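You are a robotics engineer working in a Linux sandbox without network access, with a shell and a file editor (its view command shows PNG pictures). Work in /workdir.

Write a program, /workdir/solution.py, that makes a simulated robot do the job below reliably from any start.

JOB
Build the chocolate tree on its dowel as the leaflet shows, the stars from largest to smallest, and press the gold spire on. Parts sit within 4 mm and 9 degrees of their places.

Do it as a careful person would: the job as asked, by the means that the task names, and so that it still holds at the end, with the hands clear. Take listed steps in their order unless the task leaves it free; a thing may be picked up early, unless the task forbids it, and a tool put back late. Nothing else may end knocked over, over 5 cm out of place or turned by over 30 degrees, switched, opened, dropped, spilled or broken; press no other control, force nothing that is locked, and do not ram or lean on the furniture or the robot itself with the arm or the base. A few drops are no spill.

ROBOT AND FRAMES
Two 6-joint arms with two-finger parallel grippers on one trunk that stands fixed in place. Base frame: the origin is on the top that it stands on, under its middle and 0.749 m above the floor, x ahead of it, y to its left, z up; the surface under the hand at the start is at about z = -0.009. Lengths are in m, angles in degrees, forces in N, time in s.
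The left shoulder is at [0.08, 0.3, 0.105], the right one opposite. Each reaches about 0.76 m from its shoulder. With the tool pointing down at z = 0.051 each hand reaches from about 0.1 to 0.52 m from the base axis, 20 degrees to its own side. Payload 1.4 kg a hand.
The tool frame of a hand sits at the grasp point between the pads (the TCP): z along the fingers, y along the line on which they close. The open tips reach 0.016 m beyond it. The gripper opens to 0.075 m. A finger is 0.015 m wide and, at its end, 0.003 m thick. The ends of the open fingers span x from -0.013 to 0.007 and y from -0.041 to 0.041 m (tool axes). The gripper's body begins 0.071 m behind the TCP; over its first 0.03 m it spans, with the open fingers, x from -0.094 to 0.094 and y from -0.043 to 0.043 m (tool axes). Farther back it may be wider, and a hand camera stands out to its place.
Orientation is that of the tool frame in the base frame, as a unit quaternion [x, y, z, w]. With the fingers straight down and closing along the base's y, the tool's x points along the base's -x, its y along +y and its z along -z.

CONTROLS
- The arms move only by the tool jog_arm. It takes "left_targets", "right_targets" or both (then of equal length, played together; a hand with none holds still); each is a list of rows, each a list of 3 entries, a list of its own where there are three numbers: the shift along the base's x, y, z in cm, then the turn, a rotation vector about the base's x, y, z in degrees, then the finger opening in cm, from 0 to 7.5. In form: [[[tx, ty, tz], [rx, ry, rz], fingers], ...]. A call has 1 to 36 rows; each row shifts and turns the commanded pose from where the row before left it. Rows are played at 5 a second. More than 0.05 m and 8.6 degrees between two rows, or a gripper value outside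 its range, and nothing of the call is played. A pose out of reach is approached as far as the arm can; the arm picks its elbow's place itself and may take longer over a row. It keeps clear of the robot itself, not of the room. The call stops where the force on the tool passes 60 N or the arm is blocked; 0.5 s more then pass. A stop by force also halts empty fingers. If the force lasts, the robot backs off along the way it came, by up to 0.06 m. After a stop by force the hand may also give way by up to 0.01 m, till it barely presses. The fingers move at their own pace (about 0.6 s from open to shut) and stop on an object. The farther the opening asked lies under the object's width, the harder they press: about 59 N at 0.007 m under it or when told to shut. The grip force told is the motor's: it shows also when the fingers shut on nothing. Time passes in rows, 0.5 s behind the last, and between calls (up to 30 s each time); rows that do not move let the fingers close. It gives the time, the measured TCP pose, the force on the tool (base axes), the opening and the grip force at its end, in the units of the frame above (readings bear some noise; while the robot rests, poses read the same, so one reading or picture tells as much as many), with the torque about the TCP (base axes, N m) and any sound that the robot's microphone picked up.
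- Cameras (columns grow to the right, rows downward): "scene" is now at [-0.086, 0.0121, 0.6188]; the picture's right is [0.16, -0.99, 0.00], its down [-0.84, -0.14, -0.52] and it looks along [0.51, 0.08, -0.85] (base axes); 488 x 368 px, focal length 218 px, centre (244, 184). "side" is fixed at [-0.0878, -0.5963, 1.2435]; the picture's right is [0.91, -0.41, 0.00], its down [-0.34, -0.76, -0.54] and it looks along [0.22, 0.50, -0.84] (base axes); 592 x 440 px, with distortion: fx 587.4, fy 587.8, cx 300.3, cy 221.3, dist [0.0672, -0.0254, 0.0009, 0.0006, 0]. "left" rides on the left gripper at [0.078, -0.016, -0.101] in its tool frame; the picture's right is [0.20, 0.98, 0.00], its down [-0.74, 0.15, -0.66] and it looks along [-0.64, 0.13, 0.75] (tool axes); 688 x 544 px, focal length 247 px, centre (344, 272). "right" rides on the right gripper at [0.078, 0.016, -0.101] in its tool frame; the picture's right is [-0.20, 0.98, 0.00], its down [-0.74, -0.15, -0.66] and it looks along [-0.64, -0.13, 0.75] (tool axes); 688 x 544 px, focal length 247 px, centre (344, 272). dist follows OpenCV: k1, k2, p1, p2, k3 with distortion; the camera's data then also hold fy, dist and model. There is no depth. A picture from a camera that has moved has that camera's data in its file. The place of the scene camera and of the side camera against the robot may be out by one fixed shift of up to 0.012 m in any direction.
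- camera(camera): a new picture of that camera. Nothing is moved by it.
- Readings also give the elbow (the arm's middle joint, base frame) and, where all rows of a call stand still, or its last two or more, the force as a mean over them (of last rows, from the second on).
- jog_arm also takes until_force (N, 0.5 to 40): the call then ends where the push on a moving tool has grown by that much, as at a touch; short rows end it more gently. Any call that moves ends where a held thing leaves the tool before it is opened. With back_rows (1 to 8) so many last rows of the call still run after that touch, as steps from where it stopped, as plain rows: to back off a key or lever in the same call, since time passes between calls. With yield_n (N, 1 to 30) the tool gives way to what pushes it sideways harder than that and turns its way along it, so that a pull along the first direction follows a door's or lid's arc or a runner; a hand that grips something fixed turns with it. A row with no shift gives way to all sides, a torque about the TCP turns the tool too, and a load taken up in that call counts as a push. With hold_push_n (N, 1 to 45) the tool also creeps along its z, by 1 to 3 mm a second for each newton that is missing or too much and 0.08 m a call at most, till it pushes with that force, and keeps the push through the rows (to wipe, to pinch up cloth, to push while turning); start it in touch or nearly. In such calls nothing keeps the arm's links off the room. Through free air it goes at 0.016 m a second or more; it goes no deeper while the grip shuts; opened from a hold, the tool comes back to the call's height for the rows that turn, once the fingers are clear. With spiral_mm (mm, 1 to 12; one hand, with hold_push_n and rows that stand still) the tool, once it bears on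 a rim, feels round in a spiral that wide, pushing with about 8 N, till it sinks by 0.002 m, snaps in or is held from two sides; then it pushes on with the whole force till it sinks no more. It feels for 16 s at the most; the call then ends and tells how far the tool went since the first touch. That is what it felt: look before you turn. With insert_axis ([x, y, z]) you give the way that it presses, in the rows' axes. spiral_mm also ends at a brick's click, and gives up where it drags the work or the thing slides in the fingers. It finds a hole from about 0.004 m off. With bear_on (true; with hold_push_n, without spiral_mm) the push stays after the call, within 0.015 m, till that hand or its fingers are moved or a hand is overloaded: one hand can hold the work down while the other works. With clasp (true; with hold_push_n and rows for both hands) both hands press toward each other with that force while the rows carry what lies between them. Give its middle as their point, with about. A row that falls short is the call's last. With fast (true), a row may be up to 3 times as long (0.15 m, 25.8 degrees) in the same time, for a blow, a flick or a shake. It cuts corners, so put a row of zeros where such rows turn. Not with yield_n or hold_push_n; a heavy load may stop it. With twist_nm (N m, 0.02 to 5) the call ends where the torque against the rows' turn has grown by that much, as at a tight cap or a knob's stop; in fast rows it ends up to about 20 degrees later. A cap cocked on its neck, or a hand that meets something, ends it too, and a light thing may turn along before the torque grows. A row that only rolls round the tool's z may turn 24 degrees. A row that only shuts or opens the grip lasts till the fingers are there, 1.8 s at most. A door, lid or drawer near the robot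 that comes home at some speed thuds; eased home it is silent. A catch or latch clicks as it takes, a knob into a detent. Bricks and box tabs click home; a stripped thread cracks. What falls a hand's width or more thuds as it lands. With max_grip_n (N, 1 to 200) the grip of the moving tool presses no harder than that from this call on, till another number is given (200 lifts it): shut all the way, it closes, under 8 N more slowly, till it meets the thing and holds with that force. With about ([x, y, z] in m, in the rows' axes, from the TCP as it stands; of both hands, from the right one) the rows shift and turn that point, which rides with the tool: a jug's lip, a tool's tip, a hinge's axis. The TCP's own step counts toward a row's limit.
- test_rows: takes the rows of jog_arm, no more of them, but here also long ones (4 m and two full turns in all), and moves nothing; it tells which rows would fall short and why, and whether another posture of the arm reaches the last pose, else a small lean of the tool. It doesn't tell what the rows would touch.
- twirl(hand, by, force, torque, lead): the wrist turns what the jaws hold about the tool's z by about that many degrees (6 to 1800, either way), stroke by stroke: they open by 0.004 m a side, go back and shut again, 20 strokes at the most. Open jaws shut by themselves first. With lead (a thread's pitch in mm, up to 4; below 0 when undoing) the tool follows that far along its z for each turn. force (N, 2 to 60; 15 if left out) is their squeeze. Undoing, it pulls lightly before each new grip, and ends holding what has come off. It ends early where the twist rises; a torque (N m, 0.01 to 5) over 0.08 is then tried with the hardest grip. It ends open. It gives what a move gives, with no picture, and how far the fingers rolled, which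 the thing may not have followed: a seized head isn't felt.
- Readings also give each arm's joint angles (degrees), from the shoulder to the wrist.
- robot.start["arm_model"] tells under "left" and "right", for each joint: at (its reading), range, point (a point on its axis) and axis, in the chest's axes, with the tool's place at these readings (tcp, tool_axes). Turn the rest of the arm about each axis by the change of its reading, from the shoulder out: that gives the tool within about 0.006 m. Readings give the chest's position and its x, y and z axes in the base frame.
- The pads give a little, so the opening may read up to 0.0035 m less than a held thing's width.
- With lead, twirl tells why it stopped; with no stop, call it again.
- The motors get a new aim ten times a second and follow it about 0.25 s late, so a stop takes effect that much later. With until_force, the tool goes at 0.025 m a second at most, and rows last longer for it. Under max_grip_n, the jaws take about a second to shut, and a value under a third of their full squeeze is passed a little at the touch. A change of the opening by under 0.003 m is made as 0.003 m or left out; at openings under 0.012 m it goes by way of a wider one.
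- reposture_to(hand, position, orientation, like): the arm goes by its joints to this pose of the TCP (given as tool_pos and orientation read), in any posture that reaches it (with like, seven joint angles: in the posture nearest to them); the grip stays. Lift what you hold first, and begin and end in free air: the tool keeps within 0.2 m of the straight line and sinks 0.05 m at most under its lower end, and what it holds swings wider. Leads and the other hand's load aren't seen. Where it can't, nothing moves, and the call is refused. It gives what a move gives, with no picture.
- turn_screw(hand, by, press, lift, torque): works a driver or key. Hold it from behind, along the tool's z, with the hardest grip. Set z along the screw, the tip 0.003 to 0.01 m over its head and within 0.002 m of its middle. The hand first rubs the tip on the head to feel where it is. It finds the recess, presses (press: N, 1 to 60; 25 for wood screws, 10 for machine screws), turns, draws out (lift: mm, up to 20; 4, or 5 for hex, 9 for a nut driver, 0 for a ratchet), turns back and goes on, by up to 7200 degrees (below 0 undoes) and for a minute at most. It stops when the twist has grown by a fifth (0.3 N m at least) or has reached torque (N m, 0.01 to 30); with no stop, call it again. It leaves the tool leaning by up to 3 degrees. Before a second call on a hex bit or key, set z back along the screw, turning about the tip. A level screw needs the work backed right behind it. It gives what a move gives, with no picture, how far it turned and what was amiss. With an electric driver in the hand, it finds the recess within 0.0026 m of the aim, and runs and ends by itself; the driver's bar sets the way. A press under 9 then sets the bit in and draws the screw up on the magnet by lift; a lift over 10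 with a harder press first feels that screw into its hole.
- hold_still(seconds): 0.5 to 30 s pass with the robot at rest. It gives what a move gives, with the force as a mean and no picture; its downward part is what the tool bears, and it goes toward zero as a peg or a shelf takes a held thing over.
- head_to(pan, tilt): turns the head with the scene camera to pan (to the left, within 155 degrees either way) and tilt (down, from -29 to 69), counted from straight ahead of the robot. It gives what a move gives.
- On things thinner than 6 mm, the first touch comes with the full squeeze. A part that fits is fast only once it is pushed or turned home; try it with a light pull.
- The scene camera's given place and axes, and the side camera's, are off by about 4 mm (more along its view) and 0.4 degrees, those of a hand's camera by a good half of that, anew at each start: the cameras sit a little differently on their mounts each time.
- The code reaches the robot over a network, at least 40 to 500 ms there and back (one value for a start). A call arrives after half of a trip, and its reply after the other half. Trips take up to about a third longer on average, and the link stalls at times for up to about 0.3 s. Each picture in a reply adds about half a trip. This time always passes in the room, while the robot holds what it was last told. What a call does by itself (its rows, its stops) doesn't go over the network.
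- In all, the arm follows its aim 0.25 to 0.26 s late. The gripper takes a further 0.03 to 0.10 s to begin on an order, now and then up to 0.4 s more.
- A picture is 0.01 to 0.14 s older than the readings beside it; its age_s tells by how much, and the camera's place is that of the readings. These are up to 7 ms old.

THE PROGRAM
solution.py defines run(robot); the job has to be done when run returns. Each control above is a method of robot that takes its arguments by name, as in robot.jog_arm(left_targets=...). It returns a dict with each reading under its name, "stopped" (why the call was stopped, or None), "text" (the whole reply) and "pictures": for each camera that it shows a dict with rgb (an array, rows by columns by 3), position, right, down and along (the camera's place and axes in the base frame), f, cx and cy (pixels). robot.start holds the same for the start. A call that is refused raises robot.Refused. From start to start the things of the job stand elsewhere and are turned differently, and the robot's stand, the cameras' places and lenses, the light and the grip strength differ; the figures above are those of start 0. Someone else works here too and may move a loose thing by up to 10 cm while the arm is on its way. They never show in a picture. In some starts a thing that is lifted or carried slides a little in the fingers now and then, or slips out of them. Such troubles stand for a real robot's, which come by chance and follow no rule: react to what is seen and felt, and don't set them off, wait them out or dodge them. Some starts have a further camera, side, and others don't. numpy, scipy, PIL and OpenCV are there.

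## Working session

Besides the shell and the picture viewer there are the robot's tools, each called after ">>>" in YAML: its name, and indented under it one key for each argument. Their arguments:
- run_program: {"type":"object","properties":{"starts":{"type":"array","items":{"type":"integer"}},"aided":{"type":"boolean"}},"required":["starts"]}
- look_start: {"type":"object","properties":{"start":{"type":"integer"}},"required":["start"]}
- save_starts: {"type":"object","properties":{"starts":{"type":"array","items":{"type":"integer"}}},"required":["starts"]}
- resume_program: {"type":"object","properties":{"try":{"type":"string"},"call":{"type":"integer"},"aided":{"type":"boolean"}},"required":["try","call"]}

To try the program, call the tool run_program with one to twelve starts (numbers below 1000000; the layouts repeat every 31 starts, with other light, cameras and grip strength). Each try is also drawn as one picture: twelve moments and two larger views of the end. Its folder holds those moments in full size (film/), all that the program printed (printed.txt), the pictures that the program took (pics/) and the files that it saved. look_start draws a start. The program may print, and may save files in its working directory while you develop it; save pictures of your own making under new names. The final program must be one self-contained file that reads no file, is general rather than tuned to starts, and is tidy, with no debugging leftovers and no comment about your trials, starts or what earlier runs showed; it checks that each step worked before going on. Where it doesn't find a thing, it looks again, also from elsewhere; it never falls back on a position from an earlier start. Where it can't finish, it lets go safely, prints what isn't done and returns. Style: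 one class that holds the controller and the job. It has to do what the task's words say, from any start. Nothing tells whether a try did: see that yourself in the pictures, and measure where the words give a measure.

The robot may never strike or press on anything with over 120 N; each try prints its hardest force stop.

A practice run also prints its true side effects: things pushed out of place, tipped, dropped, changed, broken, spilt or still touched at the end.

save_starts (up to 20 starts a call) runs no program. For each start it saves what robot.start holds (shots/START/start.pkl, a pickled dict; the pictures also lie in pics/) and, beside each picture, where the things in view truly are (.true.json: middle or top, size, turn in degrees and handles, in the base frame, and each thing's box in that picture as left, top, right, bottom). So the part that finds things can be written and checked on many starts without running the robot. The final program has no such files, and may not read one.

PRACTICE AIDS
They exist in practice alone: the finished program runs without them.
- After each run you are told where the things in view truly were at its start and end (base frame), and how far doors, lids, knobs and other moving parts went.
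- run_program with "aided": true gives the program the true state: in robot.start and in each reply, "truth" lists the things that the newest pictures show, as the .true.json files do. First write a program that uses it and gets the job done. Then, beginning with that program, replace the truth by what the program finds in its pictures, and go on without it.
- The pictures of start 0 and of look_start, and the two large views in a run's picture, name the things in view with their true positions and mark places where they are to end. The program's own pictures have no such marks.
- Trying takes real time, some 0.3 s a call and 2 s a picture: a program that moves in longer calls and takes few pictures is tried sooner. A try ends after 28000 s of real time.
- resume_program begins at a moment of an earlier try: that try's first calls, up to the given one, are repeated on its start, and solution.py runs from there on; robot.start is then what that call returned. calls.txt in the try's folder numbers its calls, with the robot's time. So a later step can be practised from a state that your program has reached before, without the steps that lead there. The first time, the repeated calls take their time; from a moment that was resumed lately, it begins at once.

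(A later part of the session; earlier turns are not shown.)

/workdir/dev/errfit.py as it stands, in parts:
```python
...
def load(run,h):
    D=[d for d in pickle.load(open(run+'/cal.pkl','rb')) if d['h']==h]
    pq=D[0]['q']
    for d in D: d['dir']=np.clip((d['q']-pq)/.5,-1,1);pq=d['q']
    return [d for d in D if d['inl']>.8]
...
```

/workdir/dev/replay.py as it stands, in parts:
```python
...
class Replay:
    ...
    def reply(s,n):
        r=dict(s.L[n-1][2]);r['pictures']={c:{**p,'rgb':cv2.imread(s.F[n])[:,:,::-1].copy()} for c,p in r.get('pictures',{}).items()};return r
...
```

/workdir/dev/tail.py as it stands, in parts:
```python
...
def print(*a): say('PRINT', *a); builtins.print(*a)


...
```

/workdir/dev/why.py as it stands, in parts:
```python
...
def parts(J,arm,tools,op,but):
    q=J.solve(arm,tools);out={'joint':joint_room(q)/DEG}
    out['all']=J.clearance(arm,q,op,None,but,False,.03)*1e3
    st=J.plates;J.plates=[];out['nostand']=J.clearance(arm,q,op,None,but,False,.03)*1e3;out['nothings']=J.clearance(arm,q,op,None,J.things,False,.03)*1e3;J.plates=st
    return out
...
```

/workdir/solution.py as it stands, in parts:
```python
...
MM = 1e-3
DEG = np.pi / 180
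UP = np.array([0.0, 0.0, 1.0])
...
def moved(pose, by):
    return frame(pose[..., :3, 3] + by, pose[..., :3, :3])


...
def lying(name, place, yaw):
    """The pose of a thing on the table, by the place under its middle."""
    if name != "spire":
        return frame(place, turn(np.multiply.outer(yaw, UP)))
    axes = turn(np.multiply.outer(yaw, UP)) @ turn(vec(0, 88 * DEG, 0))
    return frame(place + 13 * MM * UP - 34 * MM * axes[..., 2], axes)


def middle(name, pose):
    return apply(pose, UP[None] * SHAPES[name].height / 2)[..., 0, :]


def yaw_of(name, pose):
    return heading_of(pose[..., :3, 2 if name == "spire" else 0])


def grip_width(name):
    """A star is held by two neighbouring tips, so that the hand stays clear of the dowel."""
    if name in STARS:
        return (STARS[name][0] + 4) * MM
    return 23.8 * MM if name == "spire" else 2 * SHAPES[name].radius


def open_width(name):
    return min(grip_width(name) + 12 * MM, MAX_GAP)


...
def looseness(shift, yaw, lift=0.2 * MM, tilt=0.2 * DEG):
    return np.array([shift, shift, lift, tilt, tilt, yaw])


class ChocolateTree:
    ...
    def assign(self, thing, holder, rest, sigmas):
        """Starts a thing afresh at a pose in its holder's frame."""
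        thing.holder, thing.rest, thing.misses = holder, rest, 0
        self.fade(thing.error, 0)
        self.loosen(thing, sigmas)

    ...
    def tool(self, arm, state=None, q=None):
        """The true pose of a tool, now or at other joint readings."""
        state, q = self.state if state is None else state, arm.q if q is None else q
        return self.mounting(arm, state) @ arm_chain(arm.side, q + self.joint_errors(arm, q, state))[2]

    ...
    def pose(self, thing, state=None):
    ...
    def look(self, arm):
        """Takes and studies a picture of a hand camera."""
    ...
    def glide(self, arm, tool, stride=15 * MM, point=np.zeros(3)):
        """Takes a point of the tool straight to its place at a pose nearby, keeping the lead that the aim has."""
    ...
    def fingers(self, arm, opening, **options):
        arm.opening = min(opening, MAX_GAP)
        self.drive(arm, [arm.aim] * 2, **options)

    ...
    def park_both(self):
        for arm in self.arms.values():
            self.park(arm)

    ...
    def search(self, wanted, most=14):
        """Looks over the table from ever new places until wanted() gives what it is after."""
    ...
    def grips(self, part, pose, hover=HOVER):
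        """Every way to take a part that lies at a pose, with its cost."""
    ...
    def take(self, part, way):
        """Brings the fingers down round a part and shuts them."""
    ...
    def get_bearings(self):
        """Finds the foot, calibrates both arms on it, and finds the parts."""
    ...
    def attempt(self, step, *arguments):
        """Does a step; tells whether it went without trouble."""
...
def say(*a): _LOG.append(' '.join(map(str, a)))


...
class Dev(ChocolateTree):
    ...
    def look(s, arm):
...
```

```bash
cd /workdir && cat dev/tail.py dev/mk.sh dev/ed.py dev/brief.py dev/replay.py dev/x6.py dev/gaps2.py; ls dev runs | head -150
```

```text
# ======================================================== development only
import pickle as _pk, traceback as _tb, time as _time
np.set_printoptions(precision=1, suppress=True, linewidth=200)


class Spy:
    def __init__(s, r):
        s.r, s.start, s.Refused, s.log, s.truth = r, r.start, getattr(r, 'Refused', Exception), [], r.start.get('truth')
        s.n = 0

    def __getattr__(s, name):
        def call(**k):
            s.n += 1
            try:
                r = getattr(s.r, name)(**k)
            except s.Refused as e:
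                s.log.append((name, k, {'refused': str(e)})); raise
            s.log.append((name, k, {**r, 'pictures': {c: {a: b for a, b in p.items() if a != 'rgb'} for c, p in r.get('pictures', {}).items()}}))
            if name == 'camera': s.truth = r.get('truth')
            t = r['text']
            if r.get('stopped') or 'heard' in t: say('   !', s.n, r.get('stopped'), [l for l in t.split('\n') if 'heard' in l])
            return r
        return call


_LOG = []
def say(*a): _LOG.append(' '.join(map(str, a)))


def _tname(t):
    n = t['name']
    return 'star %d' % (1 + int(np.argmin([abs(s[0] * 2e-3 - t['size'][0]) for s in STARS.values()]))) if 'star' in n else n.split()[-1]


import io as _io, zlib as _zl
_SNAP = {}
class _P(_pk.Pickler):
    def persistent_id(s, o): return next((n for n, v in SHAPES.items() if v is o), None) if type(o) is Record else None


class Dev(ChocolateTree):
    def view_of(s, picture, arm):
        b = _io.BytesIO(); _P(b).dump({k: v for k, v in vars(s).items() if k not in ('robot', 'reply', 'spots', 'prospect', 'stand', 'plates') and not callable(v)}); _SNAP[s.robot.n] = b.getvalue()
        return super().view_of(picture, arm)

    def tr(s, th):
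        c = middle(th.name, s.pose(th)); C = [t for t in s.robot.truth or [] if _tname(t) == th.name]
        return min(C, key=lambda t: norm(c - t['centre'])) if C else None

    def look(s, arm):
        v = super().look(arm); who = sys._getframe(1).f_code.co_name
        k = 1
        while who in ('confirm_tree', '<listcomp>'): k += 1; who = sys._getframe(k).f_code.co_name
        o = ['  look', s.robot.n, arm.name[0], who, 'fits', len(v.fits), 'known', len(s.known())]
        for th in [a.load for a in s.arms.values() if a.load] + [s.foot] * (who in ('thread', 'leave_on_dowel', 'press') or any(a.load for a in s.arms.values())) + s.stack[-1:] * (who in ('leave_on_dowel', 'press')) + [t for t in [s.target] if t and t.holder is s.table]:
            f = v.fits.get(id(th)); o += ['|', th.name, 'q%.2f n%d' % (f.quality, len(f.outline.uv)) if f else 'MISS']
            t = s.tr(th)
            if t: o += [(middle(th.name, s.pose(th)) - t['centre']) * 1e3, 'tilt%d' % t['tilt']] + (['yaw%.0f' % wrap(yaw_of(th.name, s.pose(th)) / DEG - t['yaw'], 60)] if th.name in STARS else [])
        for a in s.arms.values():
            if a.load and who in ('thread', 'entered'):
                o += ['| off', s.offset(a.load) * 1e3]; t, f = s.tr(a.load), s.tr(s.foot)
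                if t and f: o += ['true', (np.subtract(t['centre'], f['centre']) - UP * (a.load.shape.height / 2 + .103)) * 1e3]
        say(*o); return v
    target = None

    def plan(s, part):
        s.target = part; w = super().plan(part)
        say('PLAN', s.robot.n, 't%.0f' % s.reply['clock'], part.name, w.arm.name, 'h%.0f a%.0f cost %.1f' % (w.heading / DEG, w.tilt / DEG, w.cost), 'relay' * len(w.spots), s.pose(part)[:2, 3] * 100); return w

    def grasp(s, arm, part):
        r = super().grasp(arm, part); say('  grasp', s.robot.n, r, '%.1f' % (arm.gap * 1e3), s.reply[arm.name + '_gripper_force']); return r

    def glance(s, th):
        p = s.held_pose(th)[:2, 3]; r = super().glance(th); say('  glance', s.robot.n, th.name, r, (s.held_pose(th)[:2, 3] - p) * 1e3); return r

    def forget(s, th): say('  FORGET', s.robot.n, th.name); super().forget(th)

    def drive(s, arm, aims, **k):
        try: super().drive(arm, aims, **k)
        finally:
            if sys._getframe(1).f_code.co_name == 'press': say('  press', s.robot.n, s.reply[arm.name + '_contact_force'], s.tool(arm)[:3, 3] * 1e3, (arm.aim - arm.q) / DEG, '%.1f' % (arm.gap * 1e3))


import sys, builtins
def print(*a): say('PRINT', *a); builtins.print(*a)


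def run(robot):
    spy = Spy(robot); t0 = _time.process_time()
    try:
        J = Dev(spy); J.run()
    except Exception:
        say(_tb.format_exc()); builtins.print(_tb.format_exc()[-700:])
    finally:
        builtins.print('stack', len(J.stack), 'snapped', J.snapped, 'calls', spy.n, 'pics', sum(l[0] == 'camera' for l in spy.log), 'clock', J.reply['clock'], 'cpu %.0f' % (_time.process_time() - t0))
        _pk.dump((spy.start, spy.log), open('log.pkl', 'wb')); _pk.dump(_SNAP, open('snap.pkl', 'wb')); open('dev.txt', 'w').write('\n'.join(_LOG) + '\n')
#!/bin/sh
cd /workdir; cat src/*.py > solution.py; [ "$1" = final ] || cat dev/tail.py >> solution.py; python -m py_compile solution.py && wc -l solution.py
A,B,C,D,E=['/workdir/src/'+n for n in('a_head.py','b_mind.py','c_move.py','d_plan.py','e_job.py')]
def sub(f,a,b):
    s=open(f).read();assert s.count(a)==1,(s.count(a),f,a);open(f,'w').write(s.replace(a,b))
def cut(f,a,b,new):
    s=open(f).read();assert s.count(a)==1,(s.count(a),a);i=s.index(a);j=s.index(b,i+len(a)) if b else len(s);open(f,'w').write(s[:i]+new+s[j:])
import sys,glob,re
for d in sorted(sum([glob.glob('/workdir/runs/%s*'%a) for a in sys.argv[1:]],[])):
    print('==',d[14:]);L=open(d+'/dev.txt').read().split('\n');cur=None;n=0;out=[]
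    for l in L:
        if l.startswith('PLAN'):
            w=l.split();out.append(' '.join(w[1:2]+w[3:]).replace('star ','s').replace('cost ','c').replace('left','L').replace('right','R').split('[')[0].strip())
        elif ' thread ' in l: out[-1]+='.' if not re.search(r'known \d+ \| [a-z]+( \d)? MISS',l) else l.split()[2]
        elif l.startswith(('PRINT','   !')) or 'FORGET' in l: out.append('\n  <'+l.strip()[:110]+'>')
        elif 'leave_on' in l and re.search(r'\| (star \d|ring|trunk|spire) MISS',l): out[-1]+='?'
    print(' | '.join(out))
"""Replays a run with its own source up to a call; gives the live object."""
import sys;sys.path.insert(0,'/workdir/dev')
from common import *
from logs import load
class Stop(BaseException): pass
class Replay:
    class Refused(Exception): pass
    def __init__(s,run,upto): s.start,s.L,s.F=load(run);s.i=0;s.upto=upto
    def reply(s,n):
        r=dict(s.L[n-1][2]);r['pictures']={c:{**p,'rgb':cv2.imread(s.F[n])[:,:,::-1].copy()} for c,p in r.get('pictures',{}).items()};return r
    def __getattr__(s,name):
        def call(**k):
            if s.i+1>=s.upto or s.i>=len(s.L): raise Stop
            s.i+=1;assert s.L[s.i-1][0]==name,(s.i,name,s.L[s.i-1][0])
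            if 'refused' in s.L[s.i-1][2]: raise s.Refused(s.L[s.i-1][2]['refused'])
            return s.reply(s.i)
        return call
def replay(run,upto,hook=None):
    """state just before call number upto, as an object of the CURRENT source"""
    d=sorted(glob.glob('/workdir/runs/%s*'%run))[0];f=f'/tmp/rp_{os.path.basename(d)}_{upto}.pkl';R=Replay(run,upto)
    if not os.path.exists(f) or hook:
        m=types.ModuleType('old');exec(compile(open(d+'/solution.py').read(),d+'/solution.py','exec'),m.__dict__);m.print=lambda *a:0
        J=m.Dev(m.Spy(R))
        if hook: hook(J,m)
        try: J.run()
        except Stop: pass
        pickle.dump({k:v for k,v in vars(J).items() if k!='robot' and not callable(v)},open(f,'wb'))
    K=ChocolateTree(Record(start=R.start));K.__dict__.update(pickle.load(open(f,'rb')));K.robot=R
    for t in K.things: t.shape=SHAPES[t.name]
    return K
def view_at(K,n):
    r=K.robot.reply(n);c=list(r['pictures'])[0];return K.view_of(r['pictures'][c],K.arms.get(c)),r.get('truth')
import io,functools
class U(pickle.Unpickler):
    def persistent_load(s,n): return SHAPES[n]
@functools.lru_cache(2)
def snaps(run):
    d=sorted(glob.glob('/workdir/runs/%s*'%run))[0];R=Replay(run,10**9)
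    if not os.path.exists(d+'/snap.pkl'):
        m=types.ModuleType('old');exec(compile(open(d+'/solution.py').read(),d+'/solution.py','exec'),m.__dict__);m.print=lambda *a:0
        J=m.Dev(m.Spy(R));S={};vo=J.view_of
        class P(pickle.Pickler):
            def persistent_id(s,o): return next((n for n,v in m.SHAPES.items() if v is o),None) if type(o) is Record else None
        def view_of(p,a):
            b=io.BytesIO();P(b).dump({k:v for k,v in vars(J).items() if k not in('robot','reply') and not callable(v)});S[R.i]=b.getvalue();return vo(p,a)
        J.view_of=view_of
        try: J.run()
        except (Stop,Exception): pass
        pickle.dump(S,open(d+'/snap.pkl','wb'))
    return R,pickle.load(open(d+'/snap.pkl','rb'))
def at(run,n):
    """the state before picture n was studied, as an object of the current source, with that view and the truth"""
    R,S=snaps(run);K=ChocolateTree(Record(start=R.start));new=dict(vars(K));K.__dict__.update(U(io.BytesIO(S[n])).load());K.robot=R
    for a,b in list(zip(K.things,new['things']))+list(zip(K.arms.values(),new['arms'].values())):
        for k,v in vars(b).items():
            if not hasattr(a,k): setattr(a,k,v)
    return (K,*view_at(K,n))

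class Dev(Dev):
    def run(s):
        s.get_bearings()
        for k, seq in ((1, ((2, 40), (2, 40), (3, 40), (3, 40))), (3, ((1.5, 40), (0, 8), (2.5, 40), (0, 8), (3.5, 40), (3.5, 40))), (5, ((3, 40), (3, 40), (6, 40), (6, 40))), (7, ((4, 12), (4, 17), (4, 27), (4, 40))), (9, ((2, 17), (2, 17), (0, 6), (0, 6))), (11, ((0, 8), (0, 8), (0, 8)))):
            part = s.parts[k]; s.target = part; s.seq = seq
            if part.holder is s.table: s.attempt(s.one, part)

    def grasp(s, arm, part):
        o = ['EXP', part.name]
        def gap(t): o.append('%s %.1f/%.0f' % (t, arm.gap * 1e3, s.reply[arm.name + '_gripper_force']))
        s.fingers(arm, 0, max_grip_n=7); gap(''); s.fingers(arm, 0); gap(''); s.fingers(arm, 0); gap(''); g = arm.gap
        for d, f in s.seq:
            s.fingers(arm, g - d * MM if d else 0, max_grip_n=f); gap('[%s,%s]' % (d, f))
        say(*o); return True

    def one(s, part):
        s.park_both(); spot = middle(part.name, s.pose(part)) * [1, 1, 0]; yaw = yaw_of(part.name, s.pose(part))
        way = min(s.grips(part, s.pose(part)), key=lambda w: w.cost + 3 * (w.tilt - .6) ** 2); arm = way.arm
        s.take(part, way); arm.load = None
        s.assign(part, s.table, lying(part.name, spot, yaw), looseness(2 * MM, 3 * DEG))
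        s.fingers(arm, open_width(part.name)); s.glide(arm, moved(s.tool(arm), .05 * UP)); s.look(arm)
import glob,sys,re
for d in sorted(sum([glob.glob('/workdir/runs/%s'%a) for a in sys.argv[1:]],[])):
    o=[]
    try: L=open(d+'/dev.txt').readlines()
    except: continue
    n='?'
    for l in L:
        m=re.match(r'PLAN \d+ t\d+ (star \d|\w+)',l)
        if m: n=m[1].replace('star ','s').replace('ring','r').replace('trunk','T').replace('spire','SP')
        m=re.match(r'  grasp \d+ (\w+) (\S+) (\S+)',l)
        if m: o.append('%s %s/%.0f'%(n,m[2],float(m[3])))
    print(d[14:],' '.join(o))
dev:
007_start11.state
007_start25.state
007_start4.state
007_start8.state
band.py
base.py
bias.py
brief.py
calib.py
common.py
crop.py
dry.py
dry2.py
dry3.py
e1.py
e2.py
e3.py
e4.py
e5.py
e6.py
ed.py
errfit.py
errfit2.py
fing.py
fing2.py
gaps.py
gaps2.py
ik.py
kin.py
lay.py
lay.txt
logs.py
map.py
mk.sh
mkexp.py
moves.py
params.pkl
recall.py
rect.py
replay.py
shape.py
sheet.py
slides.py
slips.py
src_018
stiff.py
t1.py
t2.py
t3.py
t4.py
t5.py
t6.py
t7.py
t8.py
t9.py
tail.py
tint.py
tri.py
vis0.py
why.py
x1.py
x2.py
x3.py
x4.py
x5.py
x6.py

runs:
003_start4
004_start8
005_start8
006_start8
007_start11
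007_start25
007_start4
007_start8
008_start8
009_start8
010_start8
011_start8
012_start8
013_start8
014_start3
015_start13
015_start16
015_start3
015_start8
016_start16
016_start3
016_start8
017_start16
017_start25
017_start3
018_start0
018_start1
018_start13
018_start2
018_start5
018_start6
019_start0
019_start16
019_start5
019_start7
020_start0
020_start10
020_start12
020_start13
020_start14
020_start15
020_start16
020_start17
020_start7
020_start9
021_start0
021_start14
021_start16
021_start7
022_start0
022_start16
022_start7
022_start9
023_start16
023_start40
023_start9
```

```bash
cd /workdir && cat runs/023_start9/dev.txt | grep -v "look.*survey" | head -60; python - <<'E'
import pickle,numpy as np
st,L=pickle.load(open('runs/023_start9/log.pkl','rb'))
for i,(n,k,r) in enumerate(L,1):
    if n=='jog_arm':
        a='left' if 'left_targets' in k else 'right'
        rows=k[a+'_targets']
        if 'max_grip_n' in k or rows[-1][2]==0 or r.get('stopped'):
            print(i,a,len(rows),'%.2f'%rows[-1][2],k.get('max_grip_n'),r[a+'_finger_gap'],r[a+'_gripper_force'],r[a+'_contact_force'],r['clock'],r['stopped'])
E
```

```text
  glance 1 leaflet True [565.1 246.2]
  glance 2 foot True [297.7 100.6]
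  glance 9 foot True [-0.8 -0.3]
  glance 13 foot True [-0.1  0.2]
  glance 17 foot True [-0.  0.]
  glance 32 foot True [0. 0.]
  look 53 r confirm fits 3 known 15 | star 1 q0.88 n354 [ 7.  10.9 -0.7] tilt0 yaw0
  look 57 r confirm fits 3 known 15 | star 1 q0.88 n285 [ 7.  10.9 -0.3] tilt0 yaw0
EXP star 1  64.3/0  63.1/6  63.1/6 [2,40] 61.7/8 [2,40] 61.7/8 [3,40] 60.8/12 [3,40] 60.8/12
  look 73 r one fits 2 known 15 | star 1 MISS [ 5.9 10.9  0.1] tilt0 yaw0
  look 79 r confirm fits 5 known 15 | star 2 q0.88 n321 [ 0.5  8.9 -0.3] tilt0 yaw1
  look 82 r confirm fits 5 known 15 | star 2 q0.90 n264 [ 0.4  9.  -0.2] tilt0 yaw1
   ! 96 stopped in row 2 (right hand): the held thing left the tool; the commanded pose is now the measured one []
PRINT Trouble: the right arm was stopped: stopped in row 2 (right hand): the held thing left the tool; the commanded pose is now the measured one.
  look 102 l confirm fits 4 known 15 | star 3 q0.88 n264 [ 1.4 11.2  1. ] tilt0 yaw1
  FORGET 106 star 2
  look 106 l confirm fits 4 known 14 | star 3 q0.90 n222 [ 1.4 11.3  1. ] tilt0 yaw1
   ! 118 stopped in row 2 (left hand): the held thing left the tool; the commanded pose is now the measured one []
PRINT Trouble: the left arm was stopped: stopped in row 2 (left hand): the held thing left the tool; the commanded pose is now the measured one.
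  look 123 r confirm fits 5 known 14 | star 4 q0.91 n243 [7.7 9.5 1.1] tilt0 yaw0
  look 125 r confirm fits 4 known 14 | star 4 q0.93 n204 [7.7 9.5 1. ] tilt0 yaw0
EXP star 4  45.9/6  45.9/6  45.9/5 [4,12] 45.2/8 [4,17] 43.3/12 [4,27] 43.3/12 [4,40] 43.3/12
  look 142 r one fits 4 known 14 | star 4 MISS [8.3 9.4 1. ] tilt0 yaw1
  look 147 l confirm fits 2 known 14 | star 5 q0.89 n200 [-1.2 13.3  0.9] tilt0 yaw1
  FORGET 150 star 3
  look 150 l confirm fits 2 known 13 | star 5 q0.89 n173 [-1.2 13.3  0.9] tilt0 yaw1
EXP star 5  38.2/9  38.2/8  38.2/8 [2,17] 37.0/9 [2,17] 37.0/10 [0,6] 37.0/10 [0,6] 37.0/10
  look 166 l one fits 2 known 13 | star 5 q0.78 n201 [ 0.1 13.6  0.8] tilt0 yaw1
  look 172 l confirm fits 4 known 13 | star 6 q0.90 n175 [4.6 5.4 0.9] tilt0 yaw0
  look 174 l confirm fits 4 known 13 | star 6 q0.85 n154 [4.5 5.4 0.9] tilt0 yaw0
EXP star 6  31.9/6  31.9/6  31.9/6 [0,8] 31.9/6 [0,8] 31.9/6 [0,8] 31.9/6
  look 190 l one fits 4 known 13 | star 6 q0.90 n176 [5.2 5.2 0.9] tilt0 yaw1
64 right 2 0.00 7 0.0643 0.1 [-5.7, -1.7, 1.9] 112.4 None
65 right 2 0.00 None 0.0631 5.7 [0.9, 1.2, 1.1] 114.1 None
66 right 2 0.00 None 0.0631 6.0 [1.4, 2.0, 2.1] 115.2 None
67 right 2 6.11 40 0.0617 8.5 [0.8, 0.8, 1.4] 116.6 None
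68 right 2 6.11 40 0.0617 8.4 [1.7, 0.8, 1.2] 117.7 None
69 right 2 6.01 40 0.0608 12.0 [-0.9, -0.9, 0.4] 119.1 None
70 right 2 6.01 40 0.0608 12.2 [-2.1, -1.0, 0.2] 120.2 None
89 right 2 0.00 7 0.0603 9.3 [2.8, 6.6, 2.6] 151.4 None
90 right 2 0.00 None 0.0603 8.6 [2.4, 5.8, 3.3] 152.5 None
91 right 2 0.00 None 0.0603 9.0 [2.3, 5.7, 2.1] 153.7 None
92 right 2 5.88 40 0.0591 10.1 [1.5, 3.1, 1.8] 155.0 None
93 right 2 0.00 8 0.0591 10.3 [1.0, 4.3, 2.7] 156.2 None
94 right 2 5.78 40 0.0591 9.9 [2.1, 3.1, 2.5] 157.4 None
95 right 2 0.00 8 0.0591 9.9 [1.7, 3.6, 2.4] 158.5 None
96 right 2 5.68 40 0.0568 0.1 [0.2, 0.0, 1.1] 160.4 stopped in row 2 (right hand): the held thing left the tool; the commanded pose is now the measured one
115 left 2 0.00 7 0.0526 8.6 [0.9, -0.6, 0.2] 189.8 None
116 left 2 0.00 None 0.0526 8.1 [0.5, -0.3, 0.3] 190.9 None
117 left 2 0.00 None 0.0526 8.9 [1.2, 1.0, 0.3] 192.1 None
118 left 2 4.96 40 0.0496 0.3 [1.1, 0.8, 0.2] 193.4 stopped in row 2 (left hand): the held thing left the tool; the commanded pose is now the measured one
133 right 2 0.00 7 0.0459 5.7 [-0.3, -0.5, 0.8] 213.8 None
134 right 2 0.00 None 0.0459 5.5 [-0.7, 0.1, 0.0] 215.0 None
135 right 2 0.00 None 0.0459 5.0 [0.4, 0.1, 0.0] 216.2 None
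136 right 2 4.19 12 0.0452 8.0 [-0.8, 0.2, 0.7] 217.5 None
137 right 2 4.19 17 0.0433 12.0 [0.5, -0.3, 0.6] 219.2 None
138 right 2 4.19 27 0.0433 12.3 [-0.8, 0.5, 0.6] 220.3 None
139 right 2 4.19 40 0.0433 12.1 [0.0, -0.4, -0.7] 221.5 None
157 left 2 0.00 7 0.0382 8.6 [0.4, -0.1, 0.3] 246.1 None
158 left 2 0.00 None 0.0382 8.3 [0.2, 0.7, -0.1] 247.2 None
159 left 2 0.00 None 0.0382 8.5 [0.0, -0.6, 0.8] 248.4 None
160 left 2 3.62 17 0.037 9.3 [-1.1, 0.7, 0.8] 249.8 None
161 left 2 3.62 17 0.037 10.2 [-1.6, 0.5, 0.2] 250.9 None
162 left 2 0.00 6 0.037 10.1 [-0.9, 0.0, -0.5] 252.1 None
163 left 2 0.00 6 0.037 10.1 [-0.6, 0.8, 0.5] 253.3 None
182 left 2 0.00 7 0.0319 5.6 [0.4, -0.5, 0.6] 283.2 None
183 left 2 0.00 None 0.0319 6.5 [0.0, -1.0, 1.9] 284.3 None
184 left 2 0.00 None 0.0319 6.0 [-0.2, -0.4, -0.5] 285.5 None
185 left 2 0.00 8 0.0319 6.0 [0.8, -1.2, 1.5] 286.6 None
186 left 2 0.00 8 0.0319 5.7 [0.3, -1.2, 0.8] 287.8 None
187 left 2 0.00 8 0.0319 5.6 [1.1, -0.8, 1.7] 288.9 None
```

```bash
cd /workdir && tail -40 runs/020_start10/dev.txt | cut -c1-220; cat dev/logs.py; python - <<'E'
import pickle,numpy as np
st,L=pickle.load(open('runs/020_start10/log.pkl','rb'))
for i,(n,k,r) in enumerate(L,1):
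    if 'out of reach' in r.get('text',''):
        print(i,n,{a:len(b) if isinstance(b,list) else b for a,b in k.items()}); print(r['text'][:900]); 
        print(L[i-2][2]['text'][:300])
        break
E
```

```text
  look 650 r thread fits 7 known 15 | ring q0.95 n79 [ 2.1 -0.4  1.3] tilt0 | foot q0.80 n54 [ 1.3 -0.9  1.5] tilt0 | off [-0.1  0.6  3.8] true [-1.  0.  4.]
  look 656 r entered fits 7 known 15 | ring q0.97 n79 [ 2.1 -0.9  1.7] tilt1 | foot q0.80 n43 [ 1.3 -0.9  1.5] tilt0 | off [-0.3 -0.  -6.8] true [-1.  0. -7.]
  look 657 l entered fits 7 known 15 | ring q0.89 n33 [ 2.1 -0.9  1.6] tilt1 | foot q1.00 n31 [ 1.3 -0.9  1.5] tilt0 | off [-0.2 -0.  -6.9] true [-1.  0. -7.]
  look 663 r leave_on_dowel fits 8 known 15 | foot q0.89 n80 [ 1.3 -0.6  1.5] tilt0 | ring q0.86 n39 [2.1 0.5 1.1] tilt0
PLAN 667 t912 star 6 right h361 a30 cost 2.3  [ 11.6 -43.7]
  look 670 r confirm fits 8 known 15 | star 6 q0.89 n171 [ 0.4 -1.3  1.1] tilt0 yaw1
PRINT Trouble: the right arm was stopped: a pose was out of reach.
PLAN 673 t923 star 6 right h361 a30 cost 2.3  [ 11.6 -43.7]
  look 676 r confirm fits 7 known 15 | star 6 q0.88 n182 [ 0.5 -1.3  1.1] tilt0 yaw1
PRINT Trouble: the right arm was stopped: a pose was out of reach.
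PLAN 679 t933 star 6 right h361 a30 cost 2.3  [ 11.6 -43.7]
PRINT Trouble: the right arm was stopped: a pose was out of reach.
PLAN 683 t942 star 6 right h361 a30 cost 2.3  [ 11.6 -43.7]
  look 686 r confirm fits 8 known 15 | star 6 q0.89 n176 [ 0.5 -1.3  1.2] tilt0 yaw1
PRINT Trouble: the right arm was stopped: a pose was out of reach.
PLAN 689 t952 star 6 right h361 a30 cost 2.3  [ 11.7 -43.7]
  look 692 r confirm fits 8 known 15 | star 6 q0.91 n182 [ 0.5 -1.3  1.2] tilt0 yaw1
PRINT Trouble: the right arm was stopped: a pose was out of reach.
PLAN 695 t962 star 6 right h361 a30 cost 2.3  [ 11.7 -43.7]
  look 698 r confirm fits 8 known 15 | star 6 q0.91 n174 [ 0.6 -1.3  1.2] tilt0 yaw1
PRINT Trouble: the right arm was stopped: a pose was out of reach.
PLAN 701 t973 star 6 right h361 a30 cost 2.3  [ 11.7 -43.7]
  look 704 r confirm fits 7 known 15 | star 6 q0.91 n177 [ 0.6 -1.3  1.2] tilt0 yaw1
PRINT Trouble: the right arm was stopped: a pose was out of reach.
PLAN 707 t983 star 6 right h361 a30 cost 2.3  [ 11.7 -43.7]
  look 710 r confirm fits 8 known 15 | star 6 q0.87 n178 [ 0.6 -1.3  1.2] tilt0 yaw1
PRINT Trouble: the right arm was stopped: a pose was out of reach.
PLAN 713 t994 star 6 right h361 a30 cost 2.3  [ 11.7 -43.7]
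  look 716 r confirm fits 8 known 15 | star 6 q0.90 n184 [ 0.6 -1.3  1.2] tilt0 yaw1
PRINT Trouble: the right arm was stopped: a pose was out of reach.
PLAN 719 t1004 star 6 right h361 a30 cost 2.3  [ 11.7 -43.7]
  look 722 r confirm fits 8 known 15 | star 6 q0.91 n180 [ 0.6 -1.3  1.2] tilt0 yaw1
PRINT Trouble: the right arm was stopped: a pose was out of reach.
PLAN 725 t1014 star 6 right h361 a30 cost 2.3  [ 11.7 -43.7]
  look 728 r confirm fits 8 known 15 | star 6 q0.90 n174 [ 0.6 -1.3  1.3] tilt0 yaw1
PRINT Trouble: the right arm was stopped: a pose was out of reach.
PLAN 731 t1025 star 6 right h361 a30 cost 2.3  [ 11.7 -43.7]
  look 734 r confirm fits 7 known 15 | star 6 q0.90 n175 [ 0.6 -1.3  1.3] tilt0 yaw1
PRINT Trouble: the right arm was stopped: a pose was out of reach.
PRINT Not done: these parts aren't on the tree: star 6, spire
import glob,pickle,cv2,os
def load(run):
    d=sorted(glob.glob('/workdir/runs/%s*'%run))[0];start,L=pickle.load(open(d+'/log.pkl','rb'))
    files=sorted((f for f in glob.glob(d+'/pics/*.png') if not os.path.basename(f).startswith('000_')),key=lambda f:int(os.path.basename(f).split('_')[0]))
    shots=[(i+1,c) for i,l in enumerate(L) for c in l[2].get('pictures',{})]
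    files=files[len(files)-len(shots):]
    return start,L,{n:f for (n,c),f in zip(shots,files)}
671 jog_arm {'right_targets': 6}
clock: 918.0
left_tool_pos: [0.2538, 0.3564, 0.2977]
left_orientation: [-0.136, 0.904, 0.052, 0.401]
left_contact_force: [1.0, -1.5, 1.0]
left_moment: [0.03, -0.02, 0.03]
left_finger_gap: 0.0742
left_gripper_force: 0.1
left_joint angles: [-17.0, -35.1, 0.0, 96.2, 71.2, 89.2, 0.5]
left_elbow: [-0.0659, 0.2611, 0.3211]
right_tool_pos: [0.0888, -0.427, 0.0623]
right_orientation: [0.022, 0.972, 0.02, 0.235]
right_contact_force: [0.4, -0.1, 1.4]
right_moment: [0.04, 0.07, 0.02]
right_finger_gap: 0.0449
right_gripper_force: 0.0
right_joint angles: [-93.5, -29.8, 0.0, 140.4, 73.1, 62.9, -91.8]
right_elbow: [0.0671, -0.1891, 0.3339]
right hand out of reach, approached as far as the arm can: row 1 (row 1: the arm would meet the robot's body; short by 0.003 m and 0.0 degrees)
right joints allow a turn about the tool's z of: [50.0, 0.0]
chest position: [-0.0001, 0.0001, 0.105]
chest axes: [[1.0, 0.
taken
```

```bash
cd /workdir && cat > dev/first.py <<'E'
import pickle,glob,sys,numpy as np
W={'s1':70,'s2':62,'s3':54,'s4':47,'s5':40,'s6':33,'T':37.6,'r':28,'SP':23.8}
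for d in sorted(sum([glob.glob('/workdir/runs/%s'%a) for a in sys.argv[1:]],[])):
    try: st,L=pickle.load(open(d+'/log.pkl','rb'))
    except: continue
    last={'left':7.5,'right':7.5};lg={};o=[]
    for i,(n,k,r) in enumerate(L):
        if n!='jog_arm' or 'refused' in r: continue
        a='left' if 'left_targets' in k else 'right';c=k[a+'_targets'][-1][2]
        if k.get('max_grip_n',99)<=8 and last[a]>2.5 and c<last[a]-.4:
            w=last[a]*10-12;nm=min(W,key=lambda n:abs(min(W[n],63)-w));r2=L[i+1][2] if L[i+1][0]=='jog_arm' else r
            o.append('%s%s %.1f/%.0f(%+.1f)'%(nm,a[0].upper(),r2[a+'_finger_gap']*1e3-W[nm],r2[a+'_gripper_force'],lg[a]-last[a]*10))
        last[a]=c;lg[a]=r[a+'_finger_gap']*1e3
    print(d[14:],' '.join(o))
E
python dev/first.py '019*' '020*' '023*'
```

```text
019_start0 TL -1.7/10(+0.4) rR -1.1/8(-0.1) rL -1.3/10(+0.1) rR -1.3/10(-0.1) SPL -0.7/6(-0.5)
019_start16 TR -0.6/11(+0.4) rR -1.4/10(-0.0)
019_start5 TR -0.2/8(+0.4) rR -1.0/10(-0.0) rR -1.4/8(-0.0) rR -1.0/11(-0.0)
019_start7 TL -0.2/7(+0.4) rR -1.1/10(+0.1) rR -1.5/10(+0.5) rR -0.8/7(-0.2) SPR -1.0/10(-0.4)
020_start0 TL -1.3/9(+0.4) s1R -0.7/8(+0.0) rR -0.7/8(+0.2) s2L -1.1/10(+0.2) rL -0.9/8(-0.1) s3L -1.1/11(-0.3) rL -0.7/6(-0.7) s4L -1.0/13(+0.2) rR -1.3/9(-0.3) s5R -0.9/8(-0.3) rL -1.3/8(+0.3) s6R -0.7/8(+0.0) SPL -0.7/7(+0.9) SPR -1.1/10(-0.1)
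020_start10 TR -0.4/11(+0.4) s1R -0.9/11(+0.0) rR -1.2/9(-0.1) s2L -0.6/6(+0.9) rR -1.6/10(-0.2) s3R -1.0/9(+0.5) rR -1.5/10(+0.0) s4R -0.9/8(+0.5) rR -1.4/7(+0.2) s5R -1.0/10(-0.3) rR -1.1/9(+0.3)
020_start12 TL -0.5/7(+0.4) s1R -0.6/8(+0.0) rR -0.8/7(-0.0) s2L -0.6/7(+0.2) rL -1.1/11(+0.2) s3L -0.6/7(-0.1) rR -1.0/10(+0.1) s4L -1.2/11(+0.4) rL -1.4/7(-0.4) s5L -1.0/11(-0.3) rL -1.1/12(-0.4) s6L -1.0/10(-0.2) SPL -1.6/9(-1.2)
020_start13 TR -1.2/8(+0.4) s1R -1.2/11(+0.0) rL -1.2/10(-0.0) s2L -1.2/11(-0.0) rL -1.4/10(-0.5) s3R -1.0/9(+0.2) rR -1.2/9(-0.3) s4L -1.2/10(-0.4) rR -1.6/10(-0.4) s5L -1.2/10(-0.2) rR -1.2/9(+0.4) s6R -1.2/10(-0.2) SPL -0.2/7(+1.4)
020_start14 TL -1.1/12(+0.4) s1R -1.4/11(+0.1) rR -1.3/9(-0.0) s2R -1.0/11(-0.6) rR -0.7/10(-0.1) s3L -1.1/11(+0.4) rL -1.5/11(+0.2) s4R -1.4/11(+0.1) s4R -1.1/11(+0.4) rR -1.3/8(+0.1) s5L -1.1/10(+0.4) rR -1.3/11(-0.4) s6R -0.9/12(-0.4) SPL 0.5/11(+0.4)
020_start15 TL -0.6/11(+0.5) s1R -0.3/8(+0.0) rR -1.4/10(+0.9) s2R -0.7/10(+0.4) rR -0.6/8(-0.6) s3L -1.1/12(-0.2) rL -0.8/8(+0.3) s4L -1.1/12(+0.0) rR -1.1/10(+0.2) s5L -0.8/10(+0.4) rL -0.8/8(+0.3) s6R -0.5/7(-0.2) s6L -0.8/12(+0.1) SPR 1.1/8(-0.2)
020_start16 TR 0.0/7(+0.4) s1R -1.2/12(+0.0) s1L -2.7/6(+0.0)
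020_start17 TL -0.4/11(+0.3) s1R -0.8/6(-0.1) rR -1.0/11(-0.0) s2L -1.4/10(+0.4) rL -1.5/10(-0.0) s3R -1.2/7(-0.0) rR -1.5/11(-0.8) s4R -1.2/10(+0.3) rL -1.0/9(+0.3) s5L -1.3/11(-0.0) rL -1.0/8(+0.5) s6R -1.0/12(+0.5) SPR -0.9/11(-0.4)
020_start7 TR -0.2/6(+0.4) s1L -0.3/7(+0.1) rR -0.8/9(+0.4) s2L -0.5/9(+1.1) rL -1.1/8(-0.3) s3L -0.3/7(-0.5) s3L -0.3/8(-0.4) rL -1.1/11(-0.2) s4L -0.8/11(-0.2) rL -1.1/6(+0.1) s5L -0.9/11(-0.3) rL -1.1/7(+0.4) s6L -0.7/7(-0.2) SPR -1.0/7(+1.3) SPL 0.7/9(+0.2)
020_start9 TL -0.4/8(+0.4) s1R -1.5/8(+0.0) s1R -5.7/7(+0.0)
023_start16 s1R -0.9/7(+0.0) s2L -0.9/7(+1.0) s4L 13.5/14(+1.5) s4L 13.2/19(+1.9) s3L -0.8/7(+1.2) s4R -0.9/7(-1.2) s5L -0.6/5(-0.4) SPL 15.3/8(+1.4) s6L -0.8/7(+0.1)
023_start40 s1R -0.5/10(+0.0) s2R -0.4/9(+1.0) s4R 14.0/21(+1.5) s4R 14.0/24(+1.9) s3L -0.4/8(-0.0) s4R -0.4/8(-0.2) s5L -0.6/9(+0.4) SPL 15.6/8(+1.6) s6L -0.5/7(+1.3)
023_start9 s1R -6.9/6(+0.0) s2R -1.7/9(+0.8) s4R 12.1/10(+0.3) s4R 9.8/0(+1.3) s3L -1.4/8(-0.1) s4R -1.1/6(+0.8) s5L -1.8/8(+0.6) SPL 13.2/10(+0.8) s6L -1.1/6(+0.9)
```

```bash
cd /workdir && cat > dev/x7.py <<'E'

class Dev(Dev):
    def run(s):
        s.get_bearings()
        for k, seq in ((1, (3, 5, 7, 9, 11, 14, 17, 21, 26, 32)), (3, (4, 6, 7.9, 10, 12.5, 15, 19, 23, 28)), (5, (5, 6, 7, 8, 9, 10, 11, 12, 14, 16)), (7, (2, 4, 6, 7.9, 10, 12, 15)), (9, (4, 7, 10, 13, 17)), (11, (5, 7.9, 11, 15))):
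            part = s.parts[k]; s.target = part; s.seq = seq
            if part.holder is s.table: s.attempt(s.one, part)

    def grasp(s, arm, part):
        o = ['EXP', part.name]; w = grip_width(part.name)
        def gap(t): o.append('%s %.1f/%.1f' % (t, (arm.gap - w) * 1e3, s.reply[arm.name + '_gripper_force']))
        try:
            s.fingers(arm, 0, max_grip_n=s.seq[0]); gap('[%s]' % s.seq[0]); s.fingers(arm, 0); gap('')
            for f in s.seq[1:]:
                s.fingers(arm, 0, max_grip_n=f); gap('[%s]' % f)
                if arm.gap < w - 3 * MM: break
        finally: say(*o)
        return True

    def one(s, part):
        s.park_both(); spot = middle(part.name, s.pose(part)) * [1, 1, 0]; yaw = yaw_of(part.name, s.pose(part))
        way = min(s.grips(part, s.pose(part)), key=lambda w: w.cost + 3 * (w.tilt - .6) ** 2); arm = way.arm
        s.take(part, way); arm.load = None
        s.assign(part, s.table, lying(part.name, spot, yaw), looseness(2 * MM, 3 * DEG))
        s.fingers(arm, open_width(part.name)); s.glide(arm, moved(s.tool(arm), .05 * UP)); s.look(arm)
E
sh dev/mk.sh && cat dev/x7.py >> solution.py
```

```text
1932 solution.py
```

>>> run_program:
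  starts: [9,16,40]
  aided: true

```text
start 9: the program ran to its end; ended at 250 s after 161 calls; force stops 0; side effects: tr star5 broken; picture: runs/024_start9/film.png
truly, at the start (base frame, m): marble tree foot middle [0.299, 0.092, 0.098], turned -179.0 degrees; chocolate trunk middle [0.359, 0.489, 0.007], turned 98.0 degrees; chocolate star middle [0.535, -0.162, 0.0], turned 145.0 degrees; white chocolate ring middle [0.495, 0.126, 0.001], turned 122.0 degrees; chocolate star middle [0.25, 0.284, 0.0], turned -5.0 degrees; white chocolate ring middle [0.276, -0.178, 0.001], turned -75.0 degrees; chocolate star middle [0.44, 0.292, 0.0], turned 172.0 degrees; white chocolate ring middle [0.331, -0.184, 0.001], turned 131.0 degrees; chocolate star middle [0.416, -0.327, 0.0], turned 173.0 degrees; white chocolate ring middle [0.271, -0.053, 0.001], turned 141.0 degrees; chocolate star middle [0.514, 0.431, 0.0], turned 113.0 degrees; white chocolate ring middle [0.482, 0.054, 0.001], turned 73.0 degrees; chocolate star middle [0.144, -0.171, 0.0], turned -145.0 degrees; gold spire middle [0.548, -0.022, 0.008], turned -180.0 degrees; chocolate tree leaflet middle [0.676, 0.233, 0.127], turned -93.0 degrees
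truly, at the end (base frame, m): marble tree foot middle [0.299, 0.092, 0.098], turned -179.0 degrees; chocolate trunk middle [0.359, 0.489, 0.007], turned 98.0 degrees; chocolate star middle [0.484, -0.168, 0.0], turned 145.0 degrees; white chocolate ring middle [0.495, 0.126, 0.001], turned 122.0 degrees; chocolate star middle [0.251, 0.285, 0.0], turned -4.0 degrees; white chocolate ring middle [0.276, -0.178, 0.001], turned -75.0 degrees; chocolate star middle [0.44, 0.292, 0.0], turned 172.0 degrees; white chocolate ring middle [0.331, -0.184, 0.001], turned 131.0 degrees; chocolate star middle [0.416, -0.327, 0.0], turned 172.0 degrees; white chocolate ring middle [0.271, -0.053, 0.001], turned 141.0 degrees; chocolate star middle [0.514, 0.432, 0.0], turned 113.0 degrees; white chocolate ring middle [0.482, 0.054, 0.001], turned 73.0 degrees; chocolate star middle [0.144, -0.172, 0.0], turned -147.0 degrees; gold spire middle [0.548, -0.022, 0.008], turned -180.0 degrees
Trouble: the star 1 isn't where it was.
stack 0 snapped False calls 161 pics 35 clock 249.4 cpu 16

start 16: the program ran to its end; ended at 259 s after 223 calls; force stops 0; side effects: none; picture: runs/024_start16/film.png
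truly, at the start (base frame, m): marble tree foot middle [0.346, 0.091, 0.1], turned -81.0 degrees; chocolate trunk middle [0.224, 0.153, 0.01], turned 87.0 degrees; chocolate star middle [0.621, -0.132, 0.003], turned -111.0 degrees; white chocolate ring middle [0.265, 0.224, 0.004], turned 87.0 degrees; chocolate star middle [0.296, 0.379, 0.003], turned 35.0 degrees; white chocolate ring middle [0.448, -0.082, 0.004], turned 107.0 degrees; chocolate star middle [0.445, 0.291, 0.003], turned 94.0 degrees; white chocolate ring middle [0.296, -0.194, 0.004], turned 142.0 degrees; chocolate star middle [0.559, 0.034, 0.003], turned -51.0 degrees; white chocolate ring middle [0.365, -0.243, 0.004], turned 132.0 degrees; chocolate star middle [0.495, 0.422, 0.003], turned 114.0 degrees; white chocolate ring middle [0.373, -0.058, 0.004], turned -124.0 degrees; chocolate star middle [0.197, 0.057, 0.003], turned -111.0 degrees; gold spire middle [0.409, -0.148, 0.01], turned 120.0 degrees; chocolate tree leaflet middle [0.653, 0.313, 0.129], turned -93.0 degrees
truly, at the end (base frame, m): marble tree foot middle [0.346, 0.091, 0.1], turned -81.0 degrees; chocolate trunk middle [0.224, 0.153, 0.01], turned 87.0 degrees; chocolate star middle [0.622, -0.132, 0.003], turned -111.0 degrees; white chocolate ring middle [0.265, 0.224, 0.004], turned 87.0 degrees; chocolate star middle [0.296, 0.379, 0.003], turned 35.0 degrees; white chocolate ring middle [0.448, -0.082, 0.004], turned 107.0 degrees; chocolate star middle [0.445, 0.291, 0.003], turned 94.0 degrees; white chocolate ring middle [0.296, -0.194, 0.004], turned 142.0 degrees; chocolate star middle [0.559, 0.034, 0.003], turned -52.0 degrees; white chocolate ring middle [0.365, -0.243, 0.004], turned 132.0 degrees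; chocolate star middle [0.495, 0.422, 0.003], turned 114.0 degrees; white chocolate ring middle [0.373, -0.058, 0.004], turned -124.0 degrees; chocolate star middle [0.197, 0.056, 0.003], turned -111.0 degrees; gold spire middle [0.409, -0.148, 0.01], turned 120.0 degrees
stack 0 snapped False calls 223 pics 40 clock 258.6 cpu 17

start 40: the program ran to its end; ended at 301 s after 222 calls; force stops 0; side effects: none; picture: runs/024_start40/film.png
truly, at the start (base frame, m): marble tree foot middle [0.299, 0.092, 0.098], turned -179.0 degrees; chocolate trunk middle [0.359, 0.489, 0.007], turned 98.0 degrees; chocolate star middle [0.535, -0.162, 0.0], turned 145.0 degrees; white chocolate ring middle [0.495, 0.126, 0.001], turned 122.0 degrees; chocolate star middle [0.25, 0.284, 0.0], turned -5.0 degrees; white chocolate ring middle [0.276, -0.178, 0.001], turned -75.0 degrees; chocolate star middle [0.44, 0.292, 0.0], turned 172.0 degrees; white chocolate ring middle [0.331, -0.184, 0.001], turned 131.0 degrees; chocolate star middle [0.416, -0.327, 0.0], turned 173.0 degrees; white chocolate ring middle [0.271, -0.053, 0.001], turned 141.0 degrees; chocolate star middle [0.514, 0.431, 0.0], turned 113.0 degrees; white chocolate ring middle [0.482, 0.054, 0.001], turned 73.0 degrees; chocolate star middle [0.144, -0.171, 0.0], turned -145.0 degrees; gold spire middle [0.548, -0.022, 0.008], turned -180.0 degrees; chocolate tree leaflet middle [0.676, 0.233, 0.127], turned -93.0 degrees
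truly, at the end (base frame, m): marble tree foot middle [0.299, 0.092, 0.098], turned -179.0 degrees; chocolate trunk middle [0.359, 0.489, 0.007], turned 98.0 degrees; chocolate star middle [0.535, -0.162, 0.0], turned 144.0 degrees; white chocolate ring middle [0.495, 0.126, 0.001], turned 122.0 degrees; chocolate star middle [0.25, 0.285, 0.0], turned -5.0 degrees; white chocolate ring middle [0.276, -0.178, 0.001], turned -75.0 degrees; chocolate star middle [0.441, 0.292, 0.0], turned 171.0 degrees; white chocolate ring middle [0.331, -0.184, 0.001], turned 131.0 degrees; chocolate star middle [0.417, -0.328, 0.0], turned 175.0 degrees; white chocolate ring middle [0.271, -0.053, 0.001], turned 141.0 degrees; chocolate star middle [0.514, 0.431, 0.0], turned 113.0 degrees; white chocolate ring middle [0.482, 0.054, 0.001], turned 73.0 degrees; chocolate star middle [0.144, -0.171, 0.0], turned -146.0 degrees; gold spire middle [0.548, -0.022, 0.008], turned -180.0 degrees
stack 0 snapped False calls 222 pics 36 clock 300.2 cpu 16
```

```bash
cd /workdir && grep -h "EXP\|PRINT" runs/024_start{9,16,40}/dev.txt
```

```text
PRINT Trouble: the star 1 isn't where it was.
EXP star 2 [4] -1.1/4.9  -1.1/4.9 [6] -1.1/5.4 [7.9] -1.1/5.4 [10] -3.1/10.3
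EXP star 3 [5] -3.5/3.6  -3.5/3.9 [6] -3.5/4.4
EXP star 4 [2] -0.7/2.6  -0.7/2.7 [4] -0.7/2.5 [6] -3.7/4.5
EXP star 5 [4] -1.2/5.8  -1.2/5.3 [7] -1.2/6.0 [10] -3.3/10.3
EXP star 6 [5] -0.9/6.0  -0.9/6.0 [7.9] -0.9/6.5 [11] -2.8/9.9 [15] -4.0/10.6
EXP star 1 [3] -0.4/3.7  -0.4/3.8 [5] -0.4/3.5 [7] -0.9/7.3 [9] -0.9/7.8 [11] -0.9/7.4 [14] -1.1/10.7 [17] -1.5/15.3 [21] -1.8/21.8 [26] -1.8/21.6 [32] -3.0/26.8
EXP star 2 [4] -0.8/6.7  -0.8/7.6 [6] -0.9/6.7 [7.9] -0.9/7.1 [10] -0.9/7.0 [12.5] -1.2/10.5 [15] -1.2/10.7 [19] -1.5/15.7 [23] -1.9/21.4 [28] -2.6/24.1
EXP star 3 [5] -1.0/7.7  -1.0/7.6 [6] -1.0/7.4 [7] -1.0/7.8 [8] -1.0/7.3 [9] -1.0/7.7 [10] -1.0/8.4 [11] -1.0/7.6 [12] -1.0/7.8 [14] -1.1/9.7 [16] -1.4/15.0
EXP star 4 [2] -0.4/3.1  -0.4/3.6 [4] -0.4/3.2 [6] -1.0/7.1 [7.9] -0.9/6.6 [10] -0.9/6.9 [12] -1.2/10.6 [15] -1.5/15.5
EXP star 5 [4] -1.0/8.7  -1.0/8.3 [7] -1.0/8.1 [10] -1.0/8.4 [13] -1.0/8.6 [17] -1.4/14.9
EXP star 6 [5] -0.8/6.6  -0.8/6.2 [7.9] -0.8/6.7 [11] -0.8/6.6 [15] -1.3/14.6
EXP star 1 [3] -0.2/5.0  -0.2/4.1 [5] -0.2/4.4 [7] -0.2/4.5 [9] -0.6/9.7 [11] -0.6/9.8 [14] -0.6/9.7 [17] -0.9/16.1 [21] -1.1/22.2 [26] -1.1/22.5 [32] -1.4/28.5
EXP star 2 [4] -0.3/6.7  -0.3/6.8 [6] -0.3/7.1 [7.9] -0.3/7.6 [10] -0.3/7.3 [12.5] -0.6/10.2 [15] -0.6/10.4 [19] -0.8/16.4 [23] -1.0/22.5 [28] -1.2/28.7
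EXP star 3 [5] -0.2/4.1  -0.2/4.9 [6] -0.2/4.5 [7] -0.2/4.5 [8] -0.2/5.9 [9] -0.2/5.8 [10] -0.2/5.5 [11] -0.6/10.1 [12] -0.6/10.6 [14] -0.6/10.1 [16] -1.0/16.3
EXP star 4 [2] -0.4/6.8  -0.4/5.9 [4] -0.4/6.9 [6] -0.4/6.5 [7.9] -0.4/6.4 [10] -0.4/6.0 [12] -0.6/10.3 [15] -0.6/10.7
EXP star 5 [4] -0.6/7.9  -0.6/7.3 [7] -0.6/7.8 [10] -0.6/7.4 [13] -0.8/10.9 [17] -1.1/16.3
EXP star 6 [5] -0.7/7.7  -0.7/7.7 [7.9] -0.7/8.1 [11] -0.7/7.5 [15] -1.0/16.1
```

```bash
cd /workdir && cat > dev/x8.py <<'E'

class Dev(Dev):
    def run(s):
        for arm in s.arms.values():
            for f in (200, 12, 7):
                o = ['AIR', arm.name, f]
                for c in (75, 50, 49, 48, 46.4, 44.4, 41.9, 38.9, 35.4, 31.4, 26.4, 20.4, 60, 53, 45, 36, 26, 27, 28, 29, 30):
                    s.fingers(arm, c * MM, max_grip_n=f); o.append('%s:%+.1f' % (c, arm.gap * 1e3 - c))
                say(*o)
            s.fingers(arm, .075)
        s.get_bearings()
        for k, seq in ((0, ((8, 200), (-1, 200), (5, 200), (-1.5, 200))), (1, ((4, 200), (-1, 200), (4, 200), (-1.5, 200), (4, 200), (-2, 200))), (3, ((2, 200), (-1.2, 200), (2, 200), (-1.6, 200), (2, 200), (-2, 200))), (5, ((2, 7), (-1.2, 7), (2, 7), (-1.6, 7), (2, 7), (-2, 7))), (7, ((6, 200), (-1.2, 200), (6, 200), (-1.6, 200), (6, 200), (-2, 200))), (9, ((3, 40), (-1.2, 40), (3, 40), (-1.6, 40), (3, 40), (-2, 40))), (11, ((2, 200), (-1.4, 200), (-3, 200))), (2, ((2, 200), (-1.4, 200), (2, 200), (-2, 200), (2, 200), (-2.6, 200)))):
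            part = s.parts[k]; s.target = part; s.seq = seq
            for _ in range(2):
                s.search(lambda: part.holder)
                if s.attempt(s.one, part): break

    def grasp(s, arm, part):
        o = ['EXP', part.name, arm.name]; w = grip_width(part.name)
        def gap(t): o.append('%s %.1f/%.1f' % (t, (arm.gap - w) * 1e3, s.reply[arm.name + '_gripper_force']))
        try:
            for d, f in s.seq:
                s.fingers(arm, w + d * MM, max_grip_n=f); gap('[%s,%s]' % (d, f))
        finally: say(*o)
        return True

    def one(s, part):
        s.park_both(); spot = middle(part.name, s.pose(part)) * [1, 1, 0]; yaw = yaw_of(part.name, s.pose(part))
        way = min(s.grips(part, s.pose(part)), key=lambda w: w.cost + 3 * (w.tilt - .6) ** 2); arm = way.arm
        s.take(part, way); arm.load = None
        s.assign(part, s.table, lying(part.name, spot, yaw), looseness(2 * MM, 3 * DEG))
        s.fingers(arm, open_width(part.name)); s.glide(arm, moved(s.tool(arm), .05 * UP)); s.look(arm)
E
sh dev/mk.sh && cat dev/x8.py >> solution.py
```

```text
1932 solution.py
```

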